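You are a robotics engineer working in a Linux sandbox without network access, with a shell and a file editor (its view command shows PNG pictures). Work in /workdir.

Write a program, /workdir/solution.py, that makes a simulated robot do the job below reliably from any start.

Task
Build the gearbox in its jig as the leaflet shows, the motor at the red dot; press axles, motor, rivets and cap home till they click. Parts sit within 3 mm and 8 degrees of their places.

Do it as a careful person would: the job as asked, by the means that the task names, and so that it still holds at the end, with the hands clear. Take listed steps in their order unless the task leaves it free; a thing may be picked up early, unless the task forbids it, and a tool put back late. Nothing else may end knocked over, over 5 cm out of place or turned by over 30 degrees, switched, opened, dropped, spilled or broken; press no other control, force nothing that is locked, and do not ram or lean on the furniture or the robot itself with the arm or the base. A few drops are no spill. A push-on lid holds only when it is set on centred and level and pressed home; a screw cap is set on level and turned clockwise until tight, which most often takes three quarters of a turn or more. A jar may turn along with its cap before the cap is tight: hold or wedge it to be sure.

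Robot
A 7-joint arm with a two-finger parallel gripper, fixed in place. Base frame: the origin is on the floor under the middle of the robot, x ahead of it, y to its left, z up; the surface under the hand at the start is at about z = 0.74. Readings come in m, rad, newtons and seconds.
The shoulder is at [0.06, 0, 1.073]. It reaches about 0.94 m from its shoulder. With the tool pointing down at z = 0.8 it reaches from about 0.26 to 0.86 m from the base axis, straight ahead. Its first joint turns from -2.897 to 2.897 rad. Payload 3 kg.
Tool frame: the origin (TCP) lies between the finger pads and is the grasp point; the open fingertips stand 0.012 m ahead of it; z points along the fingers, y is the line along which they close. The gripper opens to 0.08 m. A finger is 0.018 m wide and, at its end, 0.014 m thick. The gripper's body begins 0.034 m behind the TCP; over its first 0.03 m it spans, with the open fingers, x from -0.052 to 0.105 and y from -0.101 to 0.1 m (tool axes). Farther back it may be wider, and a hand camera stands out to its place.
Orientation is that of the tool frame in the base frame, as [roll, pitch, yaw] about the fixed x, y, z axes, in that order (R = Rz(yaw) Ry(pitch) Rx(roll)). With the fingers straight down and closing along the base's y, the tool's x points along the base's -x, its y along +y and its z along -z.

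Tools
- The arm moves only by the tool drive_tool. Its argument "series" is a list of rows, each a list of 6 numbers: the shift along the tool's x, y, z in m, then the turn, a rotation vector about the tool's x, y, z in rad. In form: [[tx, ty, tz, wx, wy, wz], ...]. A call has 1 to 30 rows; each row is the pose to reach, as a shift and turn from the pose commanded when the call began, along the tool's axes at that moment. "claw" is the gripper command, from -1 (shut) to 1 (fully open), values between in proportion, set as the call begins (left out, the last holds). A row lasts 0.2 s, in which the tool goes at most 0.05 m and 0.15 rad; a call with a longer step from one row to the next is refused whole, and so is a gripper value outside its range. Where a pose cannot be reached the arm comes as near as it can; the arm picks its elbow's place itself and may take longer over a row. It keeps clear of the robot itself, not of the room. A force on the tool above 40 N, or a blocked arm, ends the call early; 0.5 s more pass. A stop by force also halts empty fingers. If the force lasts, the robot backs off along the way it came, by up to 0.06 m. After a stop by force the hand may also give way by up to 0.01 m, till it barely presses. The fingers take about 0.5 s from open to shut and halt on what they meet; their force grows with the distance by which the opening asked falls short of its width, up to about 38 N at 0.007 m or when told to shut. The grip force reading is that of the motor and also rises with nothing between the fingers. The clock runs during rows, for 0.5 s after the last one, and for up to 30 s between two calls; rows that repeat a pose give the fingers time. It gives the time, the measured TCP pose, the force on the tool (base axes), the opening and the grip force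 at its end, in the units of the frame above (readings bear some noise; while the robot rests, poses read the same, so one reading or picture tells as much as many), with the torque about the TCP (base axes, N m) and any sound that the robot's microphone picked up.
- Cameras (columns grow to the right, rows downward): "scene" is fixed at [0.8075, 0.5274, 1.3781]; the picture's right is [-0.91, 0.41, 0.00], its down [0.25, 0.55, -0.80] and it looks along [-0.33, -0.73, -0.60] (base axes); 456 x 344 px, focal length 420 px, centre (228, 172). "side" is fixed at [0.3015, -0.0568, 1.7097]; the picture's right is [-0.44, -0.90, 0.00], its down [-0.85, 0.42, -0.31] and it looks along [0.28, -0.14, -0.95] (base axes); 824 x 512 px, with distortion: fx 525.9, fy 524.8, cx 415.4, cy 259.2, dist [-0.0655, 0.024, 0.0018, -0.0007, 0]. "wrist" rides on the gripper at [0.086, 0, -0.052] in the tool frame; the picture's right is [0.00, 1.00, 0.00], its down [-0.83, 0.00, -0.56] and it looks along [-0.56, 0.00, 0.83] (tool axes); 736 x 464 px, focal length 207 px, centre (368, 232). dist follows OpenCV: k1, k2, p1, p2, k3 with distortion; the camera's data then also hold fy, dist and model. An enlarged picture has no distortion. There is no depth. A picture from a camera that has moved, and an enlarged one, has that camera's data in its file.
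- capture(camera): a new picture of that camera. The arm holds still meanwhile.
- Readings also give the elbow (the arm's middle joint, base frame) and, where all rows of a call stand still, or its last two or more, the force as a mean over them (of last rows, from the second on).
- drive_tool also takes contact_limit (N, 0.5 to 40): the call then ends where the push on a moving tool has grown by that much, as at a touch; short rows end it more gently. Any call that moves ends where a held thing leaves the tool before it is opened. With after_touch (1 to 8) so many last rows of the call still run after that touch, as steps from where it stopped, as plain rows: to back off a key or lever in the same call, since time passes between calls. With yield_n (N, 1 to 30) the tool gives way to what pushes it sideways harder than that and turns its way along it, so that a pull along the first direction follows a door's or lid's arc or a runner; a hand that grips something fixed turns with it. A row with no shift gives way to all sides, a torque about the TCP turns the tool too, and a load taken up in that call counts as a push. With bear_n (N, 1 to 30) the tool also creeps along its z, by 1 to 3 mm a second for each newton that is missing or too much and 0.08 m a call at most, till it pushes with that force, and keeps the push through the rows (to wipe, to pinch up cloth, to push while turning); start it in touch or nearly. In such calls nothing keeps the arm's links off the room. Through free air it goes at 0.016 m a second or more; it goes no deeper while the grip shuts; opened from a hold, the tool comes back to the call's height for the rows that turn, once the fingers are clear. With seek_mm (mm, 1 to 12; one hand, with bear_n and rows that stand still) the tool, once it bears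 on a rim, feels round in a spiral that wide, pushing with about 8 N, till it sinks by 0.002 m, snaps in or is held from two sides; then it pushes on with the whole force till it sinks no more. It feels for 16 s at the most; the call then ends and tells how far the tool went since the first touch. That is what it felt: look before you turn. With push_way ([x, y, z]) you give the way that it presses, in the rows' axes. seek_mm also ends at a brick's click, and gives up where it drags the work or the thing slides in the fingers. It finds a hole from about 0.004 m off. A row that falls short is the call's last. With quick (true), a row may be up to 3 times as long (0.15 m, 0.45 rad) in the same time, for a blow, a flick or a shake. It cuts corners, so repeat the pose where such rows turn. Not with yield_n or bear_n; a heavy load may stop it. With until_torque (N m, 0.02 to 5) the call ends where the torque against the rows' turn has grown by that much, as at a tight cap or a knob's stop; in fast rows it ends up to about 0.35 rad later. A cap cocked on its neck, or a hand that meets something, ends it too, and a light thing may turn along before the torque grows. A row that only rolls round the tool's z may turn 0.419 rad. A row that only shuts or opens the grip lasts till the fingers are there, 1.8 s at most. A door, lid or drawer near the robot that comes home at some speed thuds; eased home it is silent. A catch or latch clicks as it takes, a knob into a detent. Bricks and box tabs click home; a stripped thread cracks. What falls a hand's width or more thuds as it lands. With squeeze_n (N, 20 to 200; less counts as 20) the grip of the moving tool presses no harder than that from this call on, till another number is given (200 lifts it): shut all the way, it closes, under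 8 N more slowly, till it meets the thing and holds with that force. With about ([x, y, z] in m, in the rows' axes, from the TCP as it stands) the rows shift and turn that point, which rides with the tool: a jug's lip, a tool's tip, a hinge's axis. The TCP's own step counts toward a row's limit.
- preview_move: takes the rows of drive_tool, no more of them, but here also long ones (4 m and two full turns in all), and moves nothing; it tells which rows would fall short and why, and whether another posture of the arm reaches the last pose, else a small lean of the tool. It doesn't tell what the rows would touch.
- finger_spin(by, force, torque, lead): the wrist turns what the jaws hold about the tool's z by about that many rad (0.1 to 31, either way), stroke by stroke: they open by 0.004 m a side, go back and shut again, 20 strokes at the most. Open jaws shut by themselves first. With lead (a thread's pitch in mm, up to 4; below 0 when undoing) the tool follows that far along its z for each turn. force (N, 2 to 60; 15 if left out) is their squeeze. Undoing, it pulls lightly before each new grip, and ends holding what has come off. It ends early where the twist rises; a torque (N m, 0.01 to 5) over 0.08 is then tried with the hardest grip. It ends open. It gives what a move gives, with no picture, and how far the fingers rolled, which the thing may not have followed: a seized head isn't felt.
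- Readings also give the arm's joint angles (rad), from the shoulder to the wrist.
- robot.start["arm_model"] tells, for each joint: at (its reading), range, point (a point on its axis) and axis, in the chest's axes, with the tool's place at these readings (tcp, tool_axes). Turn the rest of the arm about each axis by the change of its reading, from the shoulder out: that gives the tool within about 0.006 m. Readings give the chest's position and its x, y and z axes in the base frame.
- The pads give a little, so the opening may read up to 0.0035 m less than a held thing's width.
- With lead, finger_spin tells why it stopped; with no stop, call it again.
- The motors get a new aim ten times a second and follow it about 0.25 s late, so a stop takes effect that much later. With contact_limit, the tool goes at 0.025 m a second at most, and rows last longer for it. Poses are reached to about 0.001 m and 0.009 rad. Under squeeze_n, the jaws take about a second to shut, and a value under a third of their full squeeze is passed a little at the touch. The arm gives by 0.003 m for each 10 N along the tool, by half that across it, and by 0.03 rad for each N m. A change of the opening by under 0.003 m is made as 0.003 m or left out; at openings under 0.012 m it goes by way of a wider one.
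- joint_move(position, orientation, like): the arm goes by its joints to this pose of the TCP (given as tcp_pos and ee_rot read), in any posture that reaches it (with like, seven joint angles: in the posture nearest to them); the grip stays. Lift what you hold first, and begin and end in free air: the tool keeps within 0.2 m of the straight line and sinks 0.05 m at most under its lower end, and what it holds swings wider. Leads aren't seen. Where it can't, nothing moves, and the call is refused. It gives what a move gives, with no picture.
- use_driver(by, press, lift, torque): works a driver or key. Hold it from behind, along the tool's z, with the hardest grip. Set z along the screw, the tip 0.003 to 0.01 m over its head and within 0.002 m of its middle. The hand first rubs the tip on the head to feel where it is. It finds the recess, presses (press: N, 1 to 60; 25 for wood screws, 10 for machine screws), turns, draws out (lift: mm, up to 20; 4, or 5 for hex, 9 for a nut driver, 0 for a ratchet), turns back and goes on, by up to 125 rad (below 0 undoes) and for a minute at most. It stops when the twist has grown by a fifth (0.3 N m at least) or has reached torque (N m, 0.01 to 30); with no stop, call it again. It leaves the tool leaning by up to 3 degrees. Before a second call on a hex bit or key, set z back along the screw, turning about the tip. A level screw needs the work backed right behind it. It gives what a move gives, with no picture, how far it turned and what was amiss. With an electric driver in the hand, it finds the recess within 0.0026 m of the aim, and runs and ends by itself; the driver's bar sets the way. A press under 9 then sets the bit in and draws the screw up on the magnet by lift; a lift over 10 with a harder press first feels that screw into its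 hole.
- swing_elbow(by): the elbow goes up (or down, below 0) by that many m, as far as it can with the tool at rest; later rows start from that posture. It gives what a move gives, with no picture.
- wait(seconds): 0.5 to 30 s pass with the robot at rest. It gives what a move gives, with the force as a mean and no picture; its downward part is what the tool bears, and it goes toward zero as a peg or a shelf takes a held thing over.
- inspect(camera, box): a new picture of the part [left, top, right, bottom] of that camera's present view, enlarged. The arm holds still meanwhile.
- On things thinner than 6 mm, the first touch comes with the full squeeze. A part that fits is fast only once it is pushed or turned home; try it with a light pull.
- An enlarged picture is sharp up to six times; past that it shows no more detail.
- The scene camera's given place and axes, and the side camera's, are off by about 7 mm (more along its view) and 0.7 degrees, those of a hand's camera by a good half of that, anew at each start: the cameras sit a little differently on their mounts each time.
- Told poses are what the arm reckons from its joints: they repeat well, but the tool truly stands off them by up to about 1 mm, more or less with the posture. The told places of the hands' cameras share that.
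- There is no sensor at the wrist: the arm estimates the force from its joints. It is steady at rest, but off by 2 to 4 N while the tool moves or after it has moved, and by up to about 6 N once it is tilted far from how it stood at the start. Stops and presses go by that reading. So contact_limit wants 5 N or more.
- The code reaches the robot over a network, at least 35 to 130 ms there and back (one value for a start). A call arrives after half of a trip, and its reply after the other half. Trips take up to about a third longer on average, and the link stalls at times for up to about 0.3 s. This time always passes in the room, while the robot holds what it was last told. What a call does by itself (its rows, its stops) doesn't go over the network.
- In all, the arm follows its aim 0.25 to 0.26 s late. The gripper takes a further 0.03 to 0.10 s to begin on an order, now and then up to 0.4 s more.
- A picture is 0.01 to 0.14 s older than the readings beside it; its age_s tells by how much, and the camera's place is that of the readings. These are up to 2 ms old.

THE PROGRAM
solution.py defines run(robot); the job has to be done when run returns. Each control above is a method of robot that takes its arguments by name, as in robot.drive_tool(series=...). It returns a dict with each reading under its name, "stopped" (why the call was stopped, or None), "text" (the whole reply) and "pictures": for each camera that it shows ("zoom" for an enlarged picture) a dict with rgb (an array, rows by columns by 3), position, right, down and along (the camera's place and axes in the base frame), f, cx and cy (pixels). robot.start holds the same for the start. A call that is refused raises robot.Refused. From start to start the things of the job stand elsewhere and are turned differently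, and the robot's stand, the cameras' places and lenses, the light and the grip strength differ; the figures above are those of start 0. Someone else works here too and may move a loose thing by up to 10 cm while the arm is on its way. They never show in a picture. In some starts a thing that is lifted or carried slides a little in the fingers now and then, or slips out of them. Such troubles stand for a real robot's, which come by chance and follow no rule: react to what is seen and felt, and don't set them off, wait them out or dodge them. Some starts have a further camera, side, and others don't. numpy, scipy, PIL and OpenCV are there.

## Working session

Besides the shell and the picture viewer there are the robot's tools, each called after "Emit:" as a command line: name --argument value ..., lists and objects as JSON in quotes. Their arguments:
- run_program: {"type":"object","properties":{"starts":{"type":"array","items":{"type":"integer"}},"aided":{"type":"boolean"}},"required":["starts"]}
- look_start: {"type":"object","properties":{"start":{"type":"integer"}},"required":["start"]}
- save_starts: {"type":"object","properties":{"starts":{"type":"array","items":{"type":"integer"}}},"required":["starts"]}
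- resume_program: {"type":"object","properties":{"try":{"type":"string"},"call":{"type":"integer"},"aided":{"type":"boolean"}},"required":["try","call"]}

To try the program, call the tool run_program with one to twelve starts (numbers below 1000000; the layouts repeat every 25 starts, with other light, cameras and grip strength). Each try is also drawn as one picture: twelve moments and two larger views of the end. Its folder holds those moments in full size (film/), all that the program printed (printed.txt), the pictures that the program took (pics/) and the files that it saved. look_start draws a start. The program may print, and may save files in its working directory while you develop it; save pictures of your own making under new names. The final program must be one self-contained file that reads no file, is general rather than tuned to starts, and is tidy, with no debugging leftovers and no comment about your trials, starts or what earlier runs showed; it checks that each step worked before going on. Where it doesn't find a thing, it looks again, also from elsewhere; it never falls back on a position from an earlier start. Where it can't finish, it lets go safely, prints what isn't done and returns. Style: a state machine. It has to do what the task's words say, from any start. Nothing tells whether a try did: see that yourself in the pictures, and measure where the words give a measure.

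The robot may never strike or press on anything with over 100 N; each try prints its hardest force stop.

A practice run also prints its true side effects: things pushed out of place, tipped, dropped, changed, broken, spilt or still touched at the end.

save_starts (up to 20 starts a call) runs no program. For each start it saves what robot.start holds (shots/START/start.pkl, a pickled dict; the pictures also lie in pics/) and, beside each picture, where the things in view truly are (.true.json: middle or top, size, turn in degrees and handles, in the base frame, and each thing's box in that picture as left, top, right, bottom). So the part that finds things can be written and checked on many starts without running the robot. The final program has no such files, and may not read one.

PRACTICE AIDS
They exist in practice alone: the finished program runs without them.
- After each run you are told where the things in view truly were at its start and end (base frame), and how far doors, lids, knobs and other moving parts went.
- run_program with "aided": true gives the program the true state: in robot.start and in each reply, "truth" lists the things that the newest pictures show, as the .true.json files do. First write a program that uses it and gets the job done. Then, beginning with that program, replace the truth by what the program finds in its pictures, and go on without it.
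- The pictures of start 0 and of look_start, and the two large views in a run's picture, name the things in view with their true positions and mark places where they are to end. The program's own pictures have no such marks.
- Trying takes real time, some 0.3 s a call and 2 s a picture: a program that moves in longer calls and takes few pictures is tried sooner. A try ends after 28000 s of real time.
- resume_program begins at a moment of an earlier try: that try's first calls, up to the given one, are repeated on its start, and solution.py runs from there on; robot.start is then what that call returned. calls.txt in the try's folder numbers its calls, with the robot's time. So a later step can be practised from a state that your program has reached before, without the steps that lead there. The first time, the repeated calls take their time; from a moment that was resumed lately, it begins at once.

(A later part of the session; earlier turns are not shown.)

```bash
cd /workdir; cat src/a_head.py src/e_arm.py src/i_bench.py
```

```text
"""Builds the note feed gearbox in its jig, in the order of the leaflet."""
import itertools
import math
import re
from collections import Counter
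from dataclasses import dataclass, replace
from enum import Enum, auto
from functools import cached_property
from operator import itemgetter

import cv2
import numpy as np
from scipy import fft, ndimage
from scipy.spatial.transform import Rotation

MM = 1e-3
DEG = math.pi / 180
EX, EY, EZ = np.eye(3)
first, second = itemgetter(0), itemgetter(1)


# ---------------------------------------------------------------- poses

def unit(v):
    v = np.asarray(v, float)
    return v / (np.linalg.norm(v, axis=-1, keepdims=True) + 1e-12)


def rot(vec):
    return cv2.Rodrigues(np.asarray(vec, float))[0]


def rotvec(R):
    return Rotation.from_matrix(R[:3, :3]).as_rotvec()


def pose(p=(0, 0, 0), R=None):
    T = np.eye(4)
    T[:3, 3] = p
    if R is not None:
        T[:3, :3] = R
    return T


def flat_pose(x, y, z, yaw):
    return pose((x, y, z), rot(EZ * yaw))


def inv(T):
    return pose(-T[:3, :3].T @ T[:3, 3], T[:3, :3].T)


def apply(T, points):
    return np.asarray(points, float) @ T[:3, :3].T + T[:3, 3]


def at(T, x=0.0, y=0.0, z=0.0):
    """The place of a point that is given in mm in the frame T."""
    return apply(T, np.array([x, y, z]) * MM)


def moved(T, shift):
    return pose(T[:3, 3] + shift, T[:3, :3])


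def nudged(T, step):
    """T shifted by step[:3] and turned by step[3:] about its origin, in the parent's axes."""
    return pose(T[:3, 3] + step[:3], rot(step[3:]) @ T[:3, :3])


def line_between(a, b, step, turn=0.14):
    """Poses on the straight way from a to b, no farther apart than a step (m) and a turn (rad)."""
    change = np.r_[b[:3, 3] - a[:3, 3], rotvec(b @ inv(a))]
    count = max(1, math.ceil(np.linalg.norm(change[:3]) / step), math.ceil(np.linalg.norm(change[3:]) / turn))
    return [nudged(a, change * (i + 1) / count) for i in range(count)]


def heading(T):
    return math.atan2(T[1, 0], T[0, 0])


def wrap(angle):
    return (angle + math.pi) % (2 * math.pi) - math.pi


def direction(angle):
    return np.array([math.cos(angle), math.sin(angle), 0.0])


def angle_between(a, b):
    return math.acos(np.clip(np.dot(unit(a), unit(b)), -1, 1))


def frame_along(z, x=None):
    """Axes whose z is given and whose x lies as near to the given one as it can."""
    z = unit(z)
    if x is None or np.linalg.norm(np.cross(z, unit(x))) < 1e-3:
        x = EX if abs(z[0]) < 0.8 else EY
    y = unit(np.cross(z, x))
    return np.column_stack([np.cross(y, z), y, z])


def distance(a, b):
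    return float(np.linalg.norm(np.asarray(a) - np.asarray(b)))


# ---------------------------------------------------------------- the arm

DOWN = np.diag([-1.0, 1.0, -1.0])


def turn_matrices(axis, angles):
    K = np.cross(np.eye(3), axis)
    return np.eye(3) + np.sin(angles)[:, None, None] * K + (1 - np.cos(angles))[:, None, None] * (K @ K)


def tool_axes(yaw, lean=(0.0, 0.0, 0.0)):
    """The fingers point down, with the camera on the side of -x turned by yaw; then the tool turns by lean."""
    return rot(lean) @ rot(EZ * yaw) @ DOWN


def yaw_and_lean(R):
    across = np.cross(-EZ, R[:3, 2])
    lean = unit(across) * angle_between(-EZ, R[:3, 2])
    return heading(rot(-lean) @ R[:3, :3] @ DOWN), lean


class Kinematics:
    """The arm's joints, from the model that the robot gives of itself."""

    def __init__(self, start):
        model = start["arm_model"]
        chest = pose(start["chest position"], np.array(start["chest axes"]).T)
        self.rest = np.array(model["at"])
        self.limits = np.array(model["range"])
        self.points = apply(chest, model["point"])
        self.axes = unit(np.array(model["axis"]) @ chest[:3, :3].T)
        self.tool = chest @ pose(model["tcp"], Rotation.from_matrix(np.array(model["tool_axes"]).T).as_matrix())
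        self.shoulder = self.points[0]

    def forward(self, q):
        """The tool's axes and place, and each joint's point and axis, for rows of joint angles."""
        R, p = np.tile(np.eye(3), (len(q), 1, 1)), np.zeros((len(q), 3))
        points, axes = [], []
        for point, axis, angles in zip(self.points, self.axes, (q - self.rest).T):
            points.append(R @ point + p)
            axes.append(R @ axis)
            R = R @ turn_matrices(axis, angles)
            p = points[-1] - R @ point
        return R @ self.tool[:3, :3], R @ self.tool[:3, 3] + p, np.stack(points, 1), np.stack(axes, 1)

    def bearing(self, p):
        return np.arctan2(p[..., 1] - self.shoulder[1], p[..., 0] - self.shoulder[0])

    def solve(self, goals):
        """Joint angles with the elbow up, their least distance from a limit, and the joints' points."""
        goals = np.asarray(goals)
        bearing = self.bearing(goals[:, :3, 3] - 0.2 * goals[:, :3, 2])
        q = np.tile([0.0, 0.5, 0.0, 1.7, 0.0, 0.95, 0.0], (len(goals), 1))
        q[:, 0] = bearing
        q[:, 6] = bearing - np.arctan2(-goals[:, 1, 0] - goals[:, 0, 1], goals[:, 1, 1] - goals[:, 0, 0])
        free = [0, 1, 3, 4, 5, 6]
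        for _ in range(16):
            R, p, points, axes = self.forward(q)
            miss = np.hstack([goals[:, :3, 3] - p,
                              0.3 * Rotation.from_matrix(goals[:, :3, :3] @ R.transpose(0, 2, 1)).as_rotvec()])
            J = np.concatenate([np.cross(axes, p[:, None] - points), 0.3 * axes], 2)[:, free]
            step = np.linalg.solve(J @ J.transpose(0, 2, 1) + 1e-4 * np.eye(6), J @ miss[..., None])[..., 0]
            q[:, free] += step / np.maximum(1, np.abs(step).max(1, keepdims=True) / 0.4)
            q[:, 3] = np.maximum(q[:, 3], 0.5)
        middle = self.limits.mean(1)
        q = middle + wrap(q - middle)
        room = np.minimum(q - self.limits[:, 0], self.limits[:, 1] - q).min(1)
        room = np.minimum(room, q[:, 3] - 0.55)
        return q, np.where(np.linalg.norm(miss, axis=1) < 1e-3, room, -1.0), points


class Arm:
    """Moves the tool through poses in the base frame and keeps track of the pose that it aims at."""

    def __init__(self, robot):
        self.robot = robot
        self.joints = Kinematics(robot.start)
        self.reading = robot.start
        self.aim = self.pose
        self.doubt = 1.0
        self.clicked = False    # whether a part has snapped in since this was last cleared
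        self.popped = False     # whether a part has come out of its snap since then

    @property
    def pose(self):
        return pose(self.reading["tcp_pos"], Rotation.from_euler("xyz", self.reading["ee_rot"]).as_matrix())

    @property
    def gap(self):
        return self.reading["finger_gap"]

    def drive(self, poses, gap=None, loaded=False, **options):
        """One call through the poses; tells why it was stopped, if it was."""
        steps = [inv(self.aim) @ T for T in poses]
        if gap is not None:
            options["claw"] = float(np.clip(gap / 0.04 - 1, -1, 1))
        self.reading = self.robot.drive_tool(series=[[*S[:3, 3], *rotvec(S)] for S in steps], **options)
        for sound in re.findall("snap|click|pop", str(self.reading.get("heard"))):
            self.popped |= sound == "pop" and not self.clicked
            self.clicked = sound != "pop"
        stopped, now = self.reading["stopped"], self.pose
        pressed = loaded or "contact_limit" in options
        if not stopped and not pressed and self.off(poses[-1]) > 1:
            stopped = "fell short"
        if stopped:
            self.aim, self.doubt = now, 2.0
        elif pressed:
            self.aim = poses[-1]
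        else:
            share = self.doubt / (self.doubt + 1)
            error = np.r_[now[:3, 3] - poses[-1][:3, 3], rotvec(now @ inv(poses[-1]))]
            self.aim, self.doubt = nudged(poses[-1], share * error), share + 0.03
        return stopped

    def off(self, T):
        """How far the tool stands from a pose, as a share of what is usual at most."""
        now = self.pose
        return max(distance(now[:3, 3], T[:3, 3]) / (3 * MM), np.linalg.norm(rotvec(now @ inv(T))) / (1.5 * DEG))

    def follow(self, poses, **options):
        poses = [T for a, b in zip([self.aim, *poses], poses) for T in line_between(a, b, 0.045)]
        while poses:
            turned = np.cumsum([np.linalg.norm(rotvec(inv(a) @ b)) for a, b in zip([self.aim] + poses, poses)])
            count = min(30, int((turned < 2.8).sum()))
            stopped = self.drive(poses[:count], **options)
            if stopped:
                return stopped
            poses = line_between(self.aim, poses[count], 0.045) + poses[count + 1:] if poses[count:] else []
        return None

    def path(self, goals, speed=0.04):
        """Evenly timed poses from the present aim through the goals, setting off and arriving gently."""
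        stations = [self.aim, *goals]
        q = self.joints.solve(stations)[0]
        q[0] = self.reading["joint angles"]
        knots = []
        for T, angles in zip(stations, q):
            yaw, lean = yaw_and_lean(T)
            unwound = angles[0] + angles[2] - angles[6]
            offset = T[:3, 3] - self.joints.shoulder
            knots.append([math.hypot(*offset[:2]), self.joints.bearing(T[:3, 3]), offset[2],
                          unwound + wrap(yaw - unwound), *lean[:2]])
        knots = np.array(knots)
        change = np.diff(knots, axis=0)
        shift = np.hypot(np.hypot(change[:, 0], change[:, 2]), change[:, 1] * np.maximum(knots[1:, 0], knots[:-1, 0]))
        turn = np.abs(change[:, 3]) + np.linalg.norm(change[:, 4:], axis=1)
        rows = np.maximum(np.maximum(shift / speed, turn / 0.135), 1e-3)
        times = np.r_[0, np.cumsum(rows)]
        count = math.ceil(times[-1])
        even = np.linspace(0, times[-1], count + 1)
        eased = np.convolve(np.r_[0, even, times[-1], times[-1]], [0.25, 0.5, 0.25], "valid")
        poses = []
        for t in eased:
            reach, bearing, height, yaw, *lean = (np.interp(t, times, column) for column in knots.T)
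            poses.append(pose(self.joints.shoulder + reach * direction(bearing) + height * EZ, tool_axes(yaw, (*lean, 0))))
        return poses

    def move(self, *goals, speed=0.04, rest=0, **options):
        poses = self.path(goals, speed)
        return self.follow(poses + poses[-1:] * rest, **options)

    def creep(self, goal, limit=8.0, step=1.0 * MM):
        """Goes straight to a pose in short rows; stops at a touch."""
        return self.follow(line_between(self.aim, goal, step), contact_limit=limit)

    @property
    def contorted(self):
        """Whether the elbow has swung far out or the wrist has flipped over."""
        q = self.reading["joint angles"]
        return abs(q[2]) > 1.1 or q[5] < 0.05 and abs(q[4]) > 1.1

    @property
    def wrist_bend(self):
        """The turn of the tool that would straighten a wrist which is bent backward."""
        q = np.array([self.reading["joint angles"]])
        return self.joints.forward(q)[3][0, 5] * max(-q[0, 5], 0.0)

    def unwind(self, T):
        """Goes to a pose by the joints, into the usual posture. Tells whether it could."""
        try:
            self.reading = self.robot.joint_move(position=T[:3, 3].tolist(), like=self.joints.solve([T])[0][0].tolist(),
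                                                 orientation=Rotation.from_matrix(T[:3, :3]).as_euler("xyz").tolist())
        except self.robot.Refused:
            return False
        self.aim, self.doubt = self.pose, 2.0
        return not self.reading["stopped"]

    def press(self, force, travel):
        """Presses down till it clicks, has gone so far or bears with the force; then takes the load off.

        Under a load the tool gives way upward and outward, so the aim goes down and inward.
        """
        start, top, unloaded = self.aim, self.pose[2, 3], self.reading["force"][2]
        inward = -direction(self.joints.bearing(start[:3, 3]))
        depth = sunk = 0.0
        for _ in range(9):
            missing = force - (self.reading["force"][2] - unloaded)
            if missing < 1.5 or self.clicked or sunk > travel:
                break
            depths = depth + min(0.35 * missing, 4.0) * MM * np.array([0.3, 0.65, 1, 1])
            if self.drive([moved(start, 0.25 * (d - sunk) * inward - d * EZ) for d in depths], loaded=True):
                return top - self.pose[2, 3]
            depth, sunk = depths[-1], top - self.pose[2, 3]
        self.drive([moved(start, -sunk * EZ)] * 2, loaded=True)
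        return sunk

    def grip(self, gap):
        return self.drive([self.aim], gap=gap, loaded=True)


# ---------------------------------------------------------------- the leaflet's steps and the bench

@dataclass(eq=False)
class Step:
    kind: Kind
    seat: tuple             # in mm from the middle of the case's underside
    entry: float            # the part is guided over so many mm above its seat
    lifts: tuple = (0,)     # the heights above its seat at which it may be let go
    clicks: bool = False


AXLE_TOP = 37
STEPS = [
    Step(CASE, (0, 0, 0), 6),
    *(Step(AXLE, (x, 0, 4), top - 4, clicks=True) for x, top in zip(AXLE_X, BOSS_TOPS)),
    *(Step(GEAR, (x, 0, top), AXLE_TOP - top, (9, 11)) for x, top in zip(AXLE_X[:3], BOSS_TOPS)),
    Step(OUTPUT, (AXLE_X[3], 0, BOSS_TOPS[3]), AXLE_TOP - BOSS_TOPS[3], (4, 7)),
    Step(MOTOR, (MOTOR_X, 0, 8.75), 9, (0, 2, 4, 5.5), clicks=True),
    *(Step(kind, (x, 0, top + 7.5), AXLE_TOP - top - 7.5, (4, 6)) for kind, x, top in zip(SLEEVES, AXLE_X, BOSS_TOPS)),
    Step(PLATE, (0, 0, 34), 21),
    *(Step(RIVET, (x, y, 28), 9, (0, 2, 4), clicks=True) for x, y in POSTS),
    Step(ROLLER, (AXLE_X[3], 0, 37), 18, (0, 3, 6)),
    Step(CAP, (AXLE_X[3], 0, 49), 6, (0, 2), clicks=True)]

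# What holds a part upright on the board: the places, the height of the part's underside, the guided depth.
HOLDERS = {AXLE: (AXLE_CUPS, 6, 11), RIVET: (RIVET_CUPS, 9, 9), MOTOR: ([MOTOR_RING], 10, 7)}
UPSIDE_DOWN = pose(R=DOWN)


@dataclass(eq=False)
class Goal:
    """A place to bring a part to, with all the poses in which it may be let go there."""
    name: str
    seat: np.ndarray
    entry: float
    poses: np.ndarray
    costs: np.ndarray


def alike_poses(kind, T, count=24):
    """The poses that a part cannot be told apart in."""
    turns = list(spins(np.zeros(3), count if kind.round else 2 if kind is MOTOR else 1))
    flips = [np.eye(4), pose(EZ * kind.height * MM, rot(EX * math.pi))][:1 + kind.flips]
    return [T @ turn @ flip for flip in flips for turn in turns]


def guided_goal(name, kind, seat, entry, lifts, cost):
    rows = [(moved(T, EZ * lift * MM), cost + 0.2 * lift) for lift in lifts for T in alike_poses(kind, seat)]
    return Goal(name, seat, entry * MM, *map(np.array, zip(*rows)))


class Bench:
    """What is known of where everything is."""

    def __init__(self, joints, board, jig):
        self.joints, self.board, self.jig = joints, board, jig
        self.fixtures = [board, jig]
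        self.loose = []
        self.spares = {}        # for each kind, the next likeliest places of a part
        self.built = {}         # the part of each step that is done
        self.failed = []        # poses that the tool did not get to
        self.clutter = None

    @property
    def floor(self):
        return self.board.pose[2, 3]

    def things(self, but=None):
        return [thing for thing in [*self.fixtures, *self.built.values(), *self.loose] if thing is not but]

    def wanted(self):
        return Counter(step.kind for step in STEPS if step not in self.built)

    def seat(self, step):
        return self.jig.pose @ pose(np.add(step.seat, (0, 0, JIG_TOP)) * MM)

    def register(self, views, fixture):
        """What makes told poses true near the jig or the board, in the posture of these views."""
        whole = near = fixture.kind.shape
        if fixture is self.jig and self.built:
            near = Shape()
            for step in self.built:
                near.include(step.kind.shape, np.add(step.seat, (0, 0, JIG_TOP)), rims=not step.kind.toothed)
            whole = Shape().include(near).include(whole)
        solids = [part.solid for part in self.loose if distance(part.middle, fixture.middle) < 0.2]

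        def error(x):
            return fixture.pose @ flat_pose(*x) @ inv(fixture.pose)

        x = np.zeros(4)
        for shape, spread, widths in ((whole, (1.5, 1.5, 0.5, 0.3), (2, 1.3, 0.8, 0.5)),
                                      (near, (0.4, 0.4, 0.1, 0.3), (0.5, 0.35, 0.25))):
            x, met = fit_edges(lambda x: [(v, shape, fixture.pose, solids, error(x) @ v.pose) for v in views],
                               x, np.array(spread) * (MM, MM, MM, DEG), widths)
        return error(x) if met > 0.25 else np.eye(4), met

    def on_jig(self, part):
        return (np.abs(apply(inv(self.jig.pose), part.middle)[:2]) < np.array([76, 42]) * MM + min(part.kind.radius, 0.03) / 2).all()

    def undo(self, step):
        """Counts a step as not done, and with it those whose parts keep the hand from its part."""
        for later in STEPS[STEPS.index(step):]:
            covers = later.kind is PLATE or later.seat[:2] == step.seat[:2] and later.kind is not GEAR
            if covers and later in self.built:
                self.loose.append(self.built.pop(later))

    def relief(self, things, centre, half, cell, margins):
        origin = centre[:2] - half * MM
        points = grid(flat_pose(*origin, 0, 0), (0, 2 * half), (0, 2 * half), cell)
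        heights = np.zeros(points.shape[:2], np.float32)
        for block in sorted((block for thing in things for block in thing.blocks), key=lambda b: b[:, 2].max()):
            fill_hull(heights, (block[:, :2] - origin) / (cell * MM), float(block[:, 2].max()))
        return Relief(np.maximum(heights, self.clutter.at(points) + np.float32(self.floor)), origin, cell * MM, margins)

    def overview(self, but=None):
        return self.relief(self.things(but), at(self.board.pose, -100, -130), 640, 4, (6, 14))

    def site(self, centre, part, lying_there=True):
        near = self.relief(self.things(part), centre, 50 + part.kind.radius / MM, 0.5, (0.6, 1.5, 3))
        return Site(self.joints, near, self.overview(None if lying_there else part), self.failed)

    def free_spot(self, part=None):
        """An open place on the mat that the arm reaches with ease, away from where a part lies now."""
        relief = self.overview()
        heights = relief.maps[0]
        room = cv2.distanceTransform(np.uint8(heights < self.floor + MM), cv2.DIST_L2, 5) * relief.cell
        points = np.dstack([*np.meshgrid(*[o + np.arange(len(heights)) * relief.cell for o in relief.origin]), 0 * heights + self.floor])
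        reach = np.linalg.norm((points - self.joints.shoulder)[..., :2], axis=2)
        wanted = 0.085 + (part.kind.radius if part else 0) / 2
        score = np.minimum(room, wanted) - np.maximum(np.abs(reach - 0.52) - 0.06, 0)
        score -= 0.03 * np.linalg.norm(points - self.jig.pose[:3, 3], axis=2)
        return points[np.unravel_index(score.argmax(), score.shape)]

    def open_goal(self, name, part, turns, costs, lifts=(0.5,)):
        """Poses on a free spot, for some turns of the part."""
        spot, rows = self.free_spot(part), []
        for (R, cost), lift in itertools.product(zip(turns, costs), lifts):
            T = about_middle(part.kind, spot, R)
            rise = self.floor + lift * MM - apply(T, part.kind.shape.corners)[:, 2].min()
            rows.append((moved(T, EZ * rise), cost + 0.15 * lift))
        return Goal(name, pose(spot), 0.0, *map(np.array, zip(*rows)))

    def goals(self, part, step, used):
        """Where a part may go next, best first: its seat, or a place from which that is easier to reach."""
        kind, tilt = part.kind, tilt_of(part.pose)
        lying = 40 * DEG < tilt < 140 * DEG
        turns = [rot(EZ * angle * DEG) for angle in range(0, 360, 15)]
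        if step:
            yield guided_goal("seat", kind, self.seat(step), step.entry, step.lifts, 0.0)
        if kind in HOLDERS:
            places, height, entry = HOLDERS[kind]
            seats = [self.board.pose @ pose(np.r_[place, height] * MM) for place in places]
            seats = [T for T in seats if all(distance(other.middle[:2], T[:2, 3]) > 0.012 + other.kind.radius / 2
                                             for other in self.loose if not other.kind.length)]
            for T in sorted(seats, key=lambda T: distance(T[:3, 3], self.jig.pose[:3, 3]))[:2]:
                goal = guided_goal("holder", kind, T, entry, (0, 2, 4), 3.0 + 3 * used["holder"])
                if kind is MOTOR:
                    goal = guided_goal("holder", replace(kind, flats=False), T, entry, (0, 2), goal.costs.min())
                yield goal
        else:
            upright = [T[:3, :3] for T in alike_poses(kind, np.eye(4))] if kind.round else turns
            yield self.open_goal("upright", part, upright, [3.0 + 3 * used["upright"]] * len(upright), (0.5, 3))
        if not kind.length and (lying or tilt > 140 * DEG or kind is MOTOR):
            outward = direction(self.joints.bearing(self.free_spot(part)))
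            flat = [turn @ rot(EY * math.pi / 2) @ rot(EZ * roll) for turn in turns for roll in (0, math.pi)]
            costs = [5.0 + 3 * used["lying"] + 3 * abs(R[:, 2] @ outward) for R in flat]
            yield self.open_goal("lying", part, flat, costs, (0.5, 4, 8))

    def plan(self, part, step, used):
        """The next move for a part, or None where the hand has no room to take it."""
        site = self.site(part.middle, part)
        ways, best = [grasps for grasps in ways_to_take(part.kind, part.pose, site) if grasps], None
        for goal in self.goals(part, step, used) if ways else ():
            if not best or goal.costs.min() + min(grasps[0].cost for grasps in ways) < best.cost:
                best = self.plan_onward(part, ways, goal, best)
        for slant in (0, 8, -8, 15, -15, 20, -20):
            if not best or best.cost > 12 and not slant:
                ways += rough_ways(part.kind, part.pose, site, slant)
                best = self.plan_onward(part, ways, self.aside_goal(part, 9.0 + 3 * used["aside"]), best)
        return best

    def aside_goal(self, part, cost=0.0):
        """A free spot, with the part leaning as it does now."""
        turns = [rot(EZ * angle * DEG) @ part.pose[:3, :3] for angle in range(0, 360, 15)]
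        return self.open_goal("aside", part, turns, [cost] * len(turns), (1.5, 10, 20, 35))

    def plan_onward(self, part, ways, goal, best=None):
        return cheapest_move(ways, goal, self.site(goal.seat[:3, 3], part, False), best)

    def plan_push(self, part, step):
        """An upright grasp with which to bring home a part that is in its guide already."""
        seat = self.seat(step)
        up = EZ * max(part.middle[2] - at(seat, z=part.kind.height / 2)[2], 0.0)
        home = moved(part.pose, -up)
        grasps = [grasp for way in ways_to_take(part.kind, home, self.site(part.middle, part)) for grasp in way]
        best = min(grasps, key=lambda grasp: grasp.cost + 4 * tilt_of(grasp.tool @ UPSIDE_DOWN), default=None)
        return best and replace(best, tool=moved(best.tool, up), part=moved(best.part, up), spot=best.part,
                                goal=Goal("home", best.part, step.entry * MM, None, None))

    def look_poses(self, part, eyes, avoid):
        """Two poses of the tool, turned alike, from which the camera sees a part well."""
        centre, scale = part.middle, 1.6 if part.kind.length else 1.0
        bearing = self.joints.bearing(centre)
        pairs, costs = [], []
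        for yaw, lean, (x, z, cost) in itertools.product(np.arange(12) * 30 * DEG + bearing, (0, 15, 30), LOOKS):
            R = tool_axes(yaw, direction(bearing - math.pi / 2) * lean * DEG)
            pairs.append([pose(centre - R @ (x, 45 * side, z) * MM * scale, R) for side in SIDES])
            costs.append(cost + sum(max(0.0, 1.2 - distance(eyes.camera(pairs[-1][0])[:3, 3], old) / 0.1) for old in avoid))
        pairs = np.array(pairs)
        costs = costs + Site(self.joints, None, self.overview(), self.failed).rate(pairs, finger_points(0, 80), aloft=True).mean(1)
        points = apply(part.pose, part.kind.shape.corners[::3]) * 0.8 + centre * 0.2
        others = [thing for thing in self.things(part) if distance(thing.middle, centre) < thing.kind.radius + 0.05]
        best = np.argsort(costs)[:40]
        for i in best:
            for T in pairs[i]:
                eye = eyes.camera(T)[:3, 3]
                costs[i] += 2 * np.mean(sum(thing.hides(points, eye) for thing in others) > 0)
        i = min(best, key=lambda i: costs[i])
        return list(pairs[i]) if np.isfinite(costs[i]) else []


# Where a part may lie in the tool's x and z (mm) to be looked at, and what each choice costs.
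LOOKS = ((45, 75, 0.1), (10, 80, 0.0), (-35, 85, 0.6), (-80, 110, 1.5))
```

```bash
cd /workdir; cat src/f_plan.py src/c_models.py
```

```text
# ---------------------------------------------------------------- room for the hand

def skin(sections, spacing):
    """Points over a body whose sections across z are rectangles (z, x0, x1, y0, y1); the first one is its face."""
    sections = np.array(sections, float)
    points = []
    for i, (a, b) in enumerate(zip(sections, sections[1:])):
        for t in np.linspace(0, 1, math.ceil(abs(b[0] - a[0]) / (1.5 * spacing)) + 1)[min(i, 1):]:
            z, x0, x1, y0, y1 = a + t * (b - a)
            xs, ys = (np.linspace(lo, hi, math.ceil(abs(hi - lo) / spacing) + 1) for lo, hi in ((x0, x1), (y0, y1)))
            points += [(x, y, z) for x in xs for y in ys
                       if z == sections[0, 0] or x in (xs[0], xs[-1]) or y in (ys[0], ys[-1])]
    return np.array(points) * MM


def finger_points(shut, opened):
    """The space that both fingers sweep between two openings (mm)."""
    inner, outer = shut / 2, opened / 2
    one = np.vstack([skin([(12, -9, 9, inner, outer + 14), (-2, -9, 9, inner, outer + 18)], 3.5),
                     skin([(-8, -10, 10, inner, outer + 21), (-20, -10.5, 10.5, inner, outer + 26)], 6)])
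    return np.vstack([one, one * (1, -1, 1)])


BODY = np.vstack([
    skin([(-36, -20, 20, -98, 98), (-50, -22, 22, -102, 102)], 11),
    skin([(-70, -26, 26, -104, 104), (-126, -33, 33, -104, 104)], 26),
    skin([(-45, -52, -20, -19, 19), (-85, -52, -20, -19, 19)], 11),
    skin([(-49, 86, 93, -14, 14), (-59, 72, 105, -14, 14), (-72, 70, 111, -14, 14), (-90, 50, 100, -14, 14)], 11),
    *(circle(14) * 58 * MM - EZ * depth * MM for depth in range(120, 300, 35))])
WRIST_BALL = 75 * MM * np.vstack([circle(8), circle(6) * 0.7 - 0.7 * EZ, -EZ])


class Relief:
    """The height of everything round a place, widened by each of some margins."""

    def __init__(self, heights, origin, cell, margins):
        self.origin, self.cell = origin, cell
        self.maps = [cv2.dilate(heights, disc(margin * MM / cell)) for margin in margins]

    def room(self, points):
        """For each margin, by how much the rows of points stay above everything."""
        cells = ((points[..., :2] - self.origin) / self.cell + 0.5).astype(np.int32).clip(0, len(self.maps[0]) - 1)
        index = cells[..., 1] * len(self.maps[0]) + cells[..., 0]
        return [(points[..., 2] - heights.ravel()[index]).min(-1) for heights in self.maps]


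def carried(tools, points):
    return points.astype(np.float32) @ tools[:, :3, :3].transpose(0, 2, 1).astype(np.float32) + \
        tools[:, None, :3, 3].astype(np.float32)


class Site:
    """Rates poses of the tool near one place: how well the arm reaches them and how much room the hand has."""

    def __init__(self, joints, near, far, failed):
        self.joints, self.near, self.far, self.failed = joints, near, far, failed

    def reach(self, tools):
        keys = np.round(np.hstack([tools[:, :3, 3] / (8 * MM), tools[:, :3, 1:3].reshape(-1, 6) * 40]))
        _, chosen, back = np.unique(keys, axis=0, return_index=True, return_inverse=True)
        q, room, points = self.joints.solve(tools[chosen])
        balls = np.concatenate([(points[:, 5] + t * (points[:, 3] - points[:, 5]))[:, None] + WRIST_BALL
                                for t in (0.0, 0.25, 0.5)], 1)
        cost = (np.maximum(0.35 - room, 0) / 0.25) ** 2 + (np.maximum(np.abs(q[:, 4]) - 1.7, 0) / 0.5) ** 2
        return np.where((room > 0.06) & (self.far.room(balls)[0] > 0), cost, np.inf)[back.ravel()]

    def body(self, tools):
        tight, wide = self.far.room(carried(tools, BODY))
        return np.where(tight > 2.4 * MM, 0.4 * (wide < 2.4 * MM) + np.maximum(1 - tight / (8 * MM), 0) * 0.4, np.inf)

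    def fingers(self, tools, points):
        rooms = np.array(self.near.room(carried(tools, points))) < 0.6 * MM
        return np.where(rooms[0], np.inf, 0.8 * rooms[1] + 0.3 * rooms[2])

    def aloft(self, tools, points):
        return np.where(self.far.room(carried(tools, points))[1] > 10 * MM, 0.0, np.inf)

    def rate(self, tools, points, aloft=False):
        shape = tools.shape[:-2]
        tools = tools.reshape(-1, 4, 4)
        tilt = np.arccos(np.clip(-tools[:, 2, 2], -1, 1))
        bearing = self.joints.bearing(tools[:, :3, 3])
        turned = 1 + tools[:, 0, 0] * np.cos(bearing) + tools[:, 1, 0] * np.sin(bearing)
        cost = np.where(tilt < 60 * DEG, 0.6 * (tilt / (30 * DEG)) ** 2 + 0.12 * turned, np.inf)
        for T in self.failed:
            near = np.linalg.norm(tools[:, :3, 3] - T[:3, 3], axis=1) < 0.045
            cost += 2.5 * near * ((tools[:, :3, :3] * T[:3, :3]).sum((1, 2)) > 1 + 2 * math.cos(20 * DEG))
        for test in (self.reach, self.body, lambda rows: (self.aloft if aloft else self.fingers)(rows, points)):
            left = np.isfinite(cost)
            if left.any():
                cost[left] += test(tools[left])
        return cost.reshape(shape)


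# ---------------------------------------------------------------- grasps

OPENING = 6.0
LEANS = np.array([0, 4, 8, 12, 16, 20, 25, 30, 34, 38, 42, 45, 48, 50, 52]) * DEG
PAD_CORNERS = np.array([(x, 0, z) for x in (-9, 9) for z in (12, -6)]) * MM


@dataclass
class Grasp:
    cost: float
    tool: np.ndarray        # where the tool takes the part
    part: np.ndarray        # the part's pose at that moment
    width: float
    rough: bool = False         # good only to move the part to a free spot
    goal: object = None
    spot: np.ndarray = None     # the part's pose when it is let go


def tilt_of(T):
    return angle_between(T[:3, 2], EZ)


def spins(centre, count):
    """Turns about the upright line through a point."""
    return np.array([pose(centre) @ flat_pose(0, 0, 0, a) @ pose(-centre) for a in np.arange(count) * 2 * math.pi / count])


def settled(kind, T, within=5):
    """A part's pose, stood plumb where it is so within some degrees; a round one with its y level."""
    middle, axis = at(T, z=kind.height / 2), T[:3, 2]
    if abs(axis[2]) > math.cos(within * DEG) and not kind.length:
        axis = EZ * np.sign(axis[2])
    return pose(middle - axis * kind.height / 2 * MM, frame_along(axis, -EZ if kind.round else T[:3, 0]))


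def closings(kind, T):
    """The ways to close on a part: direction, width, the points that the pads may meet, their weight, a cost."""
    zs = np.arange(kind.band[0] + 0.25, kind.band[1], 0.5)
    line = np.outer(zs, EZ) * MM
    share = 0.5 / min(9.0, kind.band[1] - kind.band[0])
    plumb = abs(T[2, 2]) > math.cos(5 * DEG)
    if kind.length:
        strip = np.vstack([line + EX * x * MM for x in np.arange(-kind.length / 2, kind.length / 2, 2)])
        ways = [(T[:3, 1], kind.width, strip, share / 8, 0.0)]
    elif kind is MOTOR and plumb:
        ways = [(T[:3, :3] @ direction(a * DEG), 20, line, share, c) for a, c in ((90, 0.0), (65, 0.4), (115, 0.4))]
        ways.append((T[:3, 0], 14.5, line, share, 0.2))
    elif kind is MOTOR:
        across = unit(np.cross(EZ, T[:3, 2]))
        ways = [(across, 20, line, share, 0.0) if abs(across @ T[:3, 1]) > 0.75 else (T[:3, 0], 14.5, line, share, 0.3)]
    else:
        ways = [(T[:3, 1], kind.width, line, share, 0.0)]
    if abs(T[2, 2]) < 0.35 and not kind.length and not kind.shelf:
        face = np.vstack([circle(12) * r * MM for r in (0.6, 1.4)]) + EZ * kind.height / 2 * MM
        ways.append((T[:3, 2], kind.height, face, 1 / 24, 1.5))
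    if kind.round and plumb:
        return ways
    return [(side * way[0], *way[1:]) for way in ways for side in SIDES]


def holds(kind, T, closing, patch, weight):
    """Poses of the tool that close along one direction on a part, and the cost of each for its grip."""
    patch = apply(T, patch)
    middle = patch.mean(0)
    base = frame_along(np.cross(np.cross(closing, -EZ), closing), np.cross(closing, -EZ))
    ahead, down = base[:, 0], base[:, 2]
    lowest = (apply(T, kind.shape.corners) @ down).max()
    if kind.shelf and T[2, 2] > 0.99:
        lowest = at(T, z=kind.shelf) @ down
    span = np.abs((patch - middle) @ ahead).max() / MM
    shifts = np.arange(-60, 61, 10.0) if kind.length else np.arange(-24, 24.1, 1.5)
    shifts = shifts[np.abs(shifts) < span + (0 if kind.length else 7)]
    rises = np.r_[-4, -2, 0.8, 1.6, 2.6, 4, 5.5, 7, 8.5, np.arange(10, 28, 2)]
    tools = []
    for lean in np.r_[-LEANS[:0:-1], LEANS]:
        R = base @ rot(EY * lean)
        corners = PAD_CORNERS @ R.T
        centre = R @ np.array([-5.5 * np.sin(2 * lean), 0, 7]) * MM
        for shift, rise in itertools.product(shifts, rises):
            depth = lowest - rise * MM - (corners @ down).max() - middle @ down
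            tools.append(pose(middle + ahead * (shift * MM - centre @ ahead) + down * depth, R))
    tools = np.array(tools)
    seen = np.einsum("hpi,hij->hpj", patch - tools[:, None, :3, 3], tools[:, :3, :3]) / MM
    inside = np.minimum(np.minimum(9 - np.abs(seen[..., 0]), 12 - seen[..., 2]), seen[..., 2] + 6)
    cover = np.clip(inside / 2, 0, 1) * weight
    share = cover.sum(1)
    contact = (cover[..., None] * seen).sum(1) / np.maximum(share, 1e-9)[:, None]
    cost = 3 * (1 - np.minimum(share, 1)) ** 2 + 0.3 * (contact[:, 0] / 6) ** 2 + 0.2 * ((contact[:, 2] - 6) / 6) ** 2
    body = np.einsum("hpi,hij->hpj", apply(T, kind.shape.corners) - tools[:, None, :3, 3], tools[:, :3, :3]) / MM
    good = (share > 0.25) & (body[..., 2].min(1) > -31)
    if kind.length:
        cost += (((tools[:, :3, 3] - middle) @ ahead) / (40 * MM)) ** 2
    if kind.shelf:
        good &= ((carried(tools, PAD_CORNERS) - T[:3, 3]) @ T[:3, 2]).min(1) > (kind.shelf + 0.6) * MM
    return tools[good], cost[good]


def ways_to_take(kind, T, site):
    """For each way of closing, the holds that have room, cheapest first."""
    T = settled(kind, T)
    turns = spins(T[:3, 3], 24 if kind.round and abs(T[2, 2]) > 0.9999 else 1)
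    for closing, width, patch, weight, extra in closings(kind, T):
        tools, cost = holds(kind, T, closing, patch, weight)
        if len(tools):
            rated = site.rate(turns @ tools[:, None], finger_points(width, width + OPENING))
            cost = cost + extra + rated.min(1) + (closing[2] / 0.2) ** 2
            best = rated.argmin(1)
            order = [i for i in np.argsort(cost) if np.isfinite(cost[i])]
            yield [Grasp(cost[i], turns[best[i]] @ tools[i], turns[best[i]] @ T, width) for i in order]


def rough_ways(kind, T, site, slant):
    """Holds that leave the part's pose in the hand in doubt: the case by a post, a small part askew.

    The line along which the fingers close rises by slant (degrees), which gets the hand into a corner.
    """
    if kind is CASE and not slant:
        for place in POSTS:
            for grasps in ways_to_take(POST, T @ pose(np.r_[place, 0] * MM), site):
                yield [Grasp(g.cost, g.tool, T, g.width, True) for g in grasps]
    elif not kind.length and (slant or tilt_of(T) > 5 * DEG):
        corners = apply(T, kind.shape.corners)
        corners = corners[kind.shape.corners[:, 2] > kind.shelf * MM] if kind.shelf and tilt_of(T) < 5 * DEG else corners
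        for angle in np.arange(0, 360, 15) * DEG:
            closing = unit(direction(angle) + EZ * math.tan(slant * DEG))
            across = corners @ closing
            centre = at(T, z=kind.height / 2)
            centre[2] = max(centre[2], corners[:, 2].max() - 5 * MM) if slant else centre[2]
            centre += closing * ((across.max() + across.min()) / 2 - centre @ closing)
            patch = apply(inv(T), centre + np.array(list(itertools.product((-1, 1), repeat=3))) * MM)
            tools, cost = holds(kind, T, closing, patch, 1 / 8)
            width = np.ptp(across) / MM
            if len(tools):
                cost = cost + site.rate(tools, finger_points(width, width + OPENING))
                yield [Grasp(cost[i], tools[i], T, width, True) for i in np.argsort(cost) if np.isfinite(cost[i])]


def cheapest_move(ways, goal, site, best=None):
    """The grasp, and the pose among a goal's, that together cost least, or else the best so far."""
    for grasps in ways:
        for start in range(0, len(grasps), 40):
            batch = grasps[start:start + 40]
            if best and batch[0].cost + goal.costs.min() >= best.cost:
                break
            width = batch[0].width
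            in_part = np.array([inv(g.part) @ g.tool for g in batch])
            cost = site.rate(goal.poses @ in_part[:, None], finger_points(width, width + OPENING - 2)) + goal.costs
            cost += np.array([g.cost for g in batch])[:, None]
            i, j = np.unravel_index(cost.argmin(), cost.shape)
            if cost[i, j] < (best.cost if best else np.inf):
                best = replace(batch[i], cost=cost[i, j], goal=goal, spot=goal.poses[j])
    return best
# ---------------------------------------------------------------- the kit (sizes in mm)

AXLE_X = (-30, -6, 18, 42)
BOSS_TOPS = (10, 14, 18, 22)
POSTS = ((-60.5, -21), (-60.5, 21), (60.5, -21), (60.5, 21))
MOTOR_X = -53
AXLE_CUPS = [(-126 + 36 * i, -58) for i in range(4)]
RIVET_CUPS = [(18 + 36 * i, -58) for i in range(4)]
GEAR_PEGS = [(-125 + 50 * i, 55) for i in range(4)]
MOTOR_RING = (-125, -2)
JIG_TOP = 8
RED_DOT = (-82.7, 0, JIG_TOP)
LEAFLET_LEAN = 28 * DEG
SIDES = (-1, 1)
TOP_ONLY, NO_RIMS = (False, True), (False, False)
MIRROR = ("pale", "beige", "mat", "dark")


def board_shape():
    shape = Shape(2.0, "beige").box((-155, 155), (-85, 85), (0, 6))
    for place in AXLE_CUPS:
        shape.cone(5.5, 6, 17, *place).ring(2.36, 17, *place)
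    for place in RIVET_CUPS:
        shape.cone(4.4, 6, 18, *place).ring(2.4, 18, *place)
    for place in GEAR_PEGS:
        shape.cone(5.8, 6, 14, *place)
    return shape.paint("beige", "dark").cone(9.4, 6, 17, *MOTOR_RING).ring(6.4, 17, *MOTOR_RING)


def jig_shape():
    shape = Shape(2.0, "pale").box((-87.5, 87.5), (-45.5, 45.5), (0, 8))
    shape.paint("red").cone(4, 7, 8, RED_DOT[0], rims=TOP_ONLY, outline=False).paint("dark", "pale")
    for x, y in itertools.product(SIDES, SIDES):
        for chamfer, zs, rims in ((0, (8, 12), (True, False)), (2, (12, 14), TOP_ONLY)):
            shape.box((54.4 * x, 75.4 * x), ((27.4 + chamfer) * y, 34.4 * y), zs, rims=rims)
            shape.box(((68.4 + chamfer) * x, 75.4 * x), (13.4 * y, 34.4 * y), zs, rims=rims)
    return shape


def case_shape():
    shape = Shape(1.5, "dark").box((-68, 68), (-27, 27), (0, 4))
    shape.box((65.2, 68), (-16, 16), (4, 14), rims=TOP_ONLY)
    shape.box((-64.7, -61), (-10.3, 10.3), (4, 25), rims=TOP_ONLY, uprights=())
    for side in SIDES:
        shape.box((-55, 55), (24.2 * side, 27 * side), (4, 14), rims=TOP_ONLY)
        shape.box((-61, -48), (10.3 * side, 13 * side), (4, 25), rims=TOP_ONLY)
    for place in POSTS:
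        shape.cone(5.5, 4, 34, *place).ring(3.1, 34, *place)
    for x, top in zip(AXLE_X, BOSS_TOPS):
        shape.cone(4.1, 4, top, x).ring(2.45, top, x)
    return shape


def plate_shape():
    shape = Shape(1.5, "sky").box((-68, 68), (-27, 27), (0, 3)).ring(11.63, 3, -52).ring(4.76, 3, AXLE_X[3])
    for place in POSTS:
        shape.ring(2.36, 3, *place)
    for x in AXLE_X[:3]:
        shape.ring(2.03, 3, x)
    return shape


def rest_shape():
    shape = Shape(1.5, "beige").box((-48, 48), (-8, 8), (0, 9))
    for side in SIDES:
        shape.box((30.5 * side, 38.5 * side), (-32, 32), (0, 9))
    return shape


def wheel_shape(colour):
    return Shape(0.8, colour).cone(16.75, 0, 3, outline=False).cone(19, 0, 3, outline=False)


def with_shaft(shape):
    return shape.cone(3.9, 3, 27).cone(2.5, 27, 33)


def axle_shape():
    shape = Shape(0.6, "pale").cone(0.8, 0, 0.7, r1=1.5).cone(1.5, 32.3, 33, r1=0.8)
    return shape.paint(*MIRROR).cone(1.5, 0.7, 32.3, rims=NO_RIMS)


def motor_shape():
    shape = Shape(0.7, "pale").barrel(10.1, 7.2, 26.7, 31.7).cone(3, 31.7, 33.3)
    for side in SIDES:
        for x in SIDES:
            shape.line((x, 6 * side, 31.9), (x, 6 * side, 34.7))
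    shape.paint(*MIRROR).barrel(10.1, 7.2, 7.2, 26.7, rims=(True, False))
    return shape.paint("brass", "yellow").cone(5.6, 0, 4.9, rims=NO_RIMS)


@dataclass(eq=False)
class Kind:
    """A sort of thing. Its z points up in the gearbox, from its underside."""
    name: str
    shape: Shape
    height: float = 0.0
    width: float = 0.0      # between the pads
    band: tuple = ()        # the stretch of z that the pads may hold
    length: float = 0.0     # of the flat sides that the pads hold; 0 for a small part
    shelf: float = 0.0      # the top of a wheel that the fingers must stay above
    flips: bool = False     # alike at both ends
    flats: bool = False     # a small part that is not round
    glint: tuple = ()       # the pale streak on a mirror-like part that lies: its x upward, half its width, its ends
    toothed: Shape = None   # a gear's shape with its teeth
    pitch: float = 0.0      # the turn in degrees after which the teeth repeat

    @property
    def round(self):
        return not self.length and not self.flats

    @cached_property
    def radius(self):
        """Of the ball about its middle that holds it, in m."""
        return float(np.linalg.norm(self.shape.corners - EZ * self.height / 2 * MM, axis=1).max())


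@dataclass(eq=False)
class Thing:
    kind: Kind
    pose: np.ndarray
    score: float = 1.0      # how sure it is that it is there

    @property
    def middle(self):
        return at(self.pose, z=self.kind.height / 2)

    @property
    def solid(self):
        return self.kind.shape, self.pose

    @property
    def blocks(self):
        return [apply(self.pose, block) for block in self.kind.shape.blocks]

    def hides(self, points, eye):
        return self.kind.shape.hides(apply(inv(self.pose), points), apply(inv(self.pose), eye))


def sleeve(colour, height):
    shape = Shape(0.5, colour).cone(5, 0, height).ring(2.7, 0).ring(2.7, height)
    return Kind(colour + " sleeve", shape, height, 9.6, (0, height), flips=True)


BOARD, JIG, REST = Kind("board", board_shape()), Kind("jig", jig_shape()), Kind("plate rest", rest_shape())
CASE = Kind("case", case_shape(), 34, 54, (1, 14), length=110)
POST = Kind("post", Shape().cone(5.5, 25, 34), 34, 11, (25, 34), shelf=25)
PLATE = Kind("plate", plate_shape(), 3, 54, (0, 3), length=136)
AXLE = Kind("axle", axle_shape(), 33, 3, (1, 32), flips=True, glint=(0.5, 1.0, 1, 32))
GEAR = Kind("white gear", wheel_shape("pale").cone(4.75, 3, 7.5, outline=False).ring(7, 7.5).ring(1.7, 7.5),
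            7.5, 10.5, (3, 7.5), shelf=3, toothed=Shape(0.8).teeth(36, 0, 3, 0.5).teeth(12, 3, 7.5).ring(1.7, 7.5), pitch=30)
OUTPUT = Kind("output gear", with_shaft(wheel_shape("orange")), 33, 7.8, (3, 27), shelf=3,
              toothed=with_shaft(Shape(0.8).teeth(36, 0, 3)), pitch=10)
MOTOR = Kind("motor", motor_shape(), 32, 20, (8, 31.5), flats=True, glint=(7.2, 6.5, 7.5, 26.7))
SLEEVES = [sleeve("red", 16), sleeve("yellow", 12), sleeve("blue", 8)]
RIVET = Kind("rivet", Shape(0.5, "dark").cone(1.8, 0.6, 9).cone(4.75, 9, 15.4), 16, 9.5, (9, 16))
ROLLER = Kind("roller", Shape(0.8, "dark").cone(10.9, 0, 12).ring(4.6, 0).ring(4.6, 12), 12, 21, (0, 12), flips=True)
CAP = Kind("cap", Shape(0.6, "green").cone(7, 0, 8).cone(7, 8, 9, r1=6, rims=TOP_ONLY).ring(2.7, 0), 9, 14, (0, 8.5))

# A finger, with x outward from its pad and y toward its tip: what it hides, and the edges that show best.
FINGER = Shape().box((0, 14.5), (-6.5, 11.5), (-9, 9)).prism([(8, -6), (12, -40), (28, -40), (28, -20), (15, -5)], -11, 11)
PALM = Shape().box((-53, 22), (-104, 104), (-100, -34))
```

```bash
cd /workdir; for s in 6 7 8; do echo == $s; python dev/an.py 021_start$s | cut -c1-600; done
```

```text
== 6
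== 021_start6 
30 case: L30(.74 t0) seat0.2,4/4 
52 axle: L52(.65 t0) seat0.0,0/0 * P L77(.62 t0) seat0.0,0/0 P22 * L102(.65 t0) seat0.0,0/0 P20 * L129(.60 t0) seat0.0,0/0 P16 * 
154 white gear: L154(.77 t0) seat2.4,0/0 L173(.81 t0) seat2.4,0/0 L195(.78 t0) seat2.4,0/0 
214 output gear: L214(.78 t0) seat0.8,0/0 
233 motor: L233(.72 t90) lying5.5,0/0 L248(.71 t92) lying8.4,0/2 L263(.75 t89) holder6.7,30/59 L280(.65 t0) seat0.8,0/0 C(0.0 1.3 0.6) home0.9,0/0 P19 * 
316 red sleeve: L316(.90 t0) seat0.9,0/0 POP330 L338(.85 t0) upright3.2,0/0 
352 axle: L352(.45 t0)>SEARCH SEARCH356 L377(.30 t90)>SEARCH SEARCH381 L399(.30 t90)>CHOOSE L403(.05 t90)>CHOOSE L407(.33 t90)>CHOOSE L412(.28 t90)>SEARCH SEARCH417 L437(.29 t90)>CHOOSE L441(.38 t90)>CHOOSE L445(.36 t90)>CHOOSE L450(.27 t90)>SEARCH SEARCH454 L472(.54 t90) lying7.8,4/4 pick476>LOCATE[met=0.45 row 8: the forc gap=39.1] L481(.53 t82) lying7.6,4/4 pick485>LOCATE[met=0.36 row 8: the forc gap=9.9] L490(.54 t84) lying7.6,4/2 pick494>LOCATE[met=0.41 row 8: the forc gap=9.9] L499(.53 t83) lying7.9,7/0 pick503>LOCATE[met=0.33 row 1: the forc gap=38.8] L510( t83)>SEARCH SEARCH510 L528(.3
547 plate: L547(.88 t1) upright6.5,0/0 
561 axle: L561(.19 t76)>SEARCH SEARCH565 L583(0.17 t90)>CHOOSE L588(0.02 t90)>SEARCH SEARCH592
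== 7
== 021_start7 
26 case: L26(.72 t0) seat0.2,0/0 
45 axle: L45(.61 t0) seat0.0,0/0 P16 * L67(.57 t0) seat0.0,0/0 P18 * L89(.57 t0) seat0.0,0/0 P17 * L111(.60 t0) seat0.0,0/0 P18 * 
133 white gear: L133(.79 t0) seat2.4,0/0 L152(.77 t0) seat2.4,0/0 L171(.79 t0) seat2.4,0/0 
190 output gear: L190(.79 t0) seat0.8,4/4 CARRY200>SEARCH SEARCH201 L219(.81 t0) seat0.8,4/4 
238 motor: L238(.71 t91) lying5.5,0/1 L252(.69 t89) lying8.4,0/1 CARRY262>SEARCH SEARCH268 L286(.67 t88) seat4.9,30/58 CARRY297>SEARCH SEARCH298 L316(.66 t88) seat5.4,30/58 pick323>LOCATE[met=0.72 gap=26.0] L326(.67 t88) seat5.3,30/58 C(0.1 2.5 0.5) home0.9,0/0 P17 * 
360 red sleeve: L360(.84 t0) seat2.5,20/20 CARRY370>SEARCH SEARCH376 L394(.89 t90) lying6.2,4/4 L408(.91 t89) seat5.8,48/41 A419(h.18 d6.0 r3 g.57) x A427(h.30 d7.3 r3 g.68) C(0.5 4.4 0.0)>LOCATE L435(.88 t0) seat1.1,4/4 pick442>LOCATE[met=0.91 gap=16.5] L444(.89 t0) seat1.0,0/0 pick448>LOCATE[met=0.95 gap=16.5] L450(.89 t0) seat1.3,0/0 pick454>LOCATE[met=0.92 gap=16.5] L456(.89 t0) seat1.1,4/4 
475 yellow sleeve: L475(.88 t0) seat1.2,12/12 A487(h.96 d1.1 r0 g.69) POP490 L495(.46 t0)>SEARCH SEARCH499 L517(.62 t0) upright3.4,4/4 
531 axle: L531(.51 t2) home0.1,0/0 P9 * 
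547 yellow sleeve: L547(.83 t0) seat0.8,0/0 A558(h.87 d1.1 r0 g.71) 
566 blue sleeve: L566(.92 t0) noplan L570(.92 t0) noplan L574(.92 t0) noplan L578(.89 t0) noplan L582( t0)>SEARCH SEARCH582 L600(.93 t0) noplan L604(.93 t0) noplan L608(.92 t0) noplan L612(.92 t0) noplan L616( t0)>SEARCH SEARCH616 L634(.91 t0) noplan L638(.86 t0) noplan L642(.92 t0) noplan L646(.91 t0) noplan L650( t0)>CHOOSE L650(.91 t0) noplan L654(.88 t0) noplan L658(.93 t0) noplan L662(.92 t0) noplan L666( t0)>CHOOSE L666(.91 t0) noplan L670(.90 t0) noplan L674(.92 t0) noplan L678(.88 t0) noplan L682( t0)>FINISH
== 8
== 021_start8 
34 motor: L34(.56 t90) lying5.5,4/7 
48 case: L48(.75 t0) seat0.2,4/4 
73 axle: L73(.72 t0) seat0.0,0/0 P18 * L95(.66 t0) seat0.0,0/0 P20 * L117(.65 t0) seat0.0,0/0 P21 * L139(.64 t0) seat0.0,0/0 P21 * 
161 white gear: L161(.84 t0) seat2.4,0/0 A172(h.53 d1.5 r0 g.80) L180(.85 t0) seat2.4,0/0 L199(.84 t0) seat2.4,0/0 
218 output gear: L218(.77 t0) seat0.8,0/0 
237 motor: L237(.76 t90) lying5.6,0/0 CARRY247>SEARCH SEARCH253 L271(.74 t90) seat6.2,30/60 C(0.2 0.7 1.6 ) home0.9,0/0 P34 C(0.2 1.1 0.6) home0.9,0/0 P17 * 
319 red sleeve: L319(.91 t0) seat1.2,0/0 pick323>LOCATE[met=0.05 gap=15.7] L325(0.32 t0)>SEARCH SEARCH329 L347(.92 t90) aside9.8,16/16 L361(.83 t90) lying5.5,0/0 L378(.88 t90) seat6.0,50/40 A389(h.04 d2.0 r9 g.73) A392(h.31 d1.2 r9 g.73) A395(h.63 d3.6 r11 g.70) x A406(h.70 d0.3 r0 g.36) POP409 L428(.87 t3) upright3.4,0/0 pick432>LOCATE[met=0.86 gap=16.6] L434(.82 t3) upright3.3,0/0 pick438>LOCATE[met=0.87 gap=16.6] L440(.86 t3) upright3.4,0/0 pick444>LOCATE[met=0.86 gap=16.6] L446(.89 t3) upright3.4,0/0 pick450>LOCATE[met=0.85 gap=16.6] L452( t3)>SEARCH SEARCH452 L470(.86 t3) upright3.1,0/0 p
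554 axle: L554(.47 t49) noplan L558(.48 t51) noplan L562(.51 t57) noplan L566(.33 t57)>SEARCH SEARCH570 
588 red sleeve: L588(.83 t3) upright3.1,0/0 
602 axle: L602(.11 t0)>SEARCH SEARCH606 L627(.23 t90)>CHOOSE L631(.59 t71) noplan 
636 rivet: L636(.78 t90) lying7.7,12/12 CARRY646>SEARCH SEARCH652 
671 axle: L671( t71)>FINISH
```

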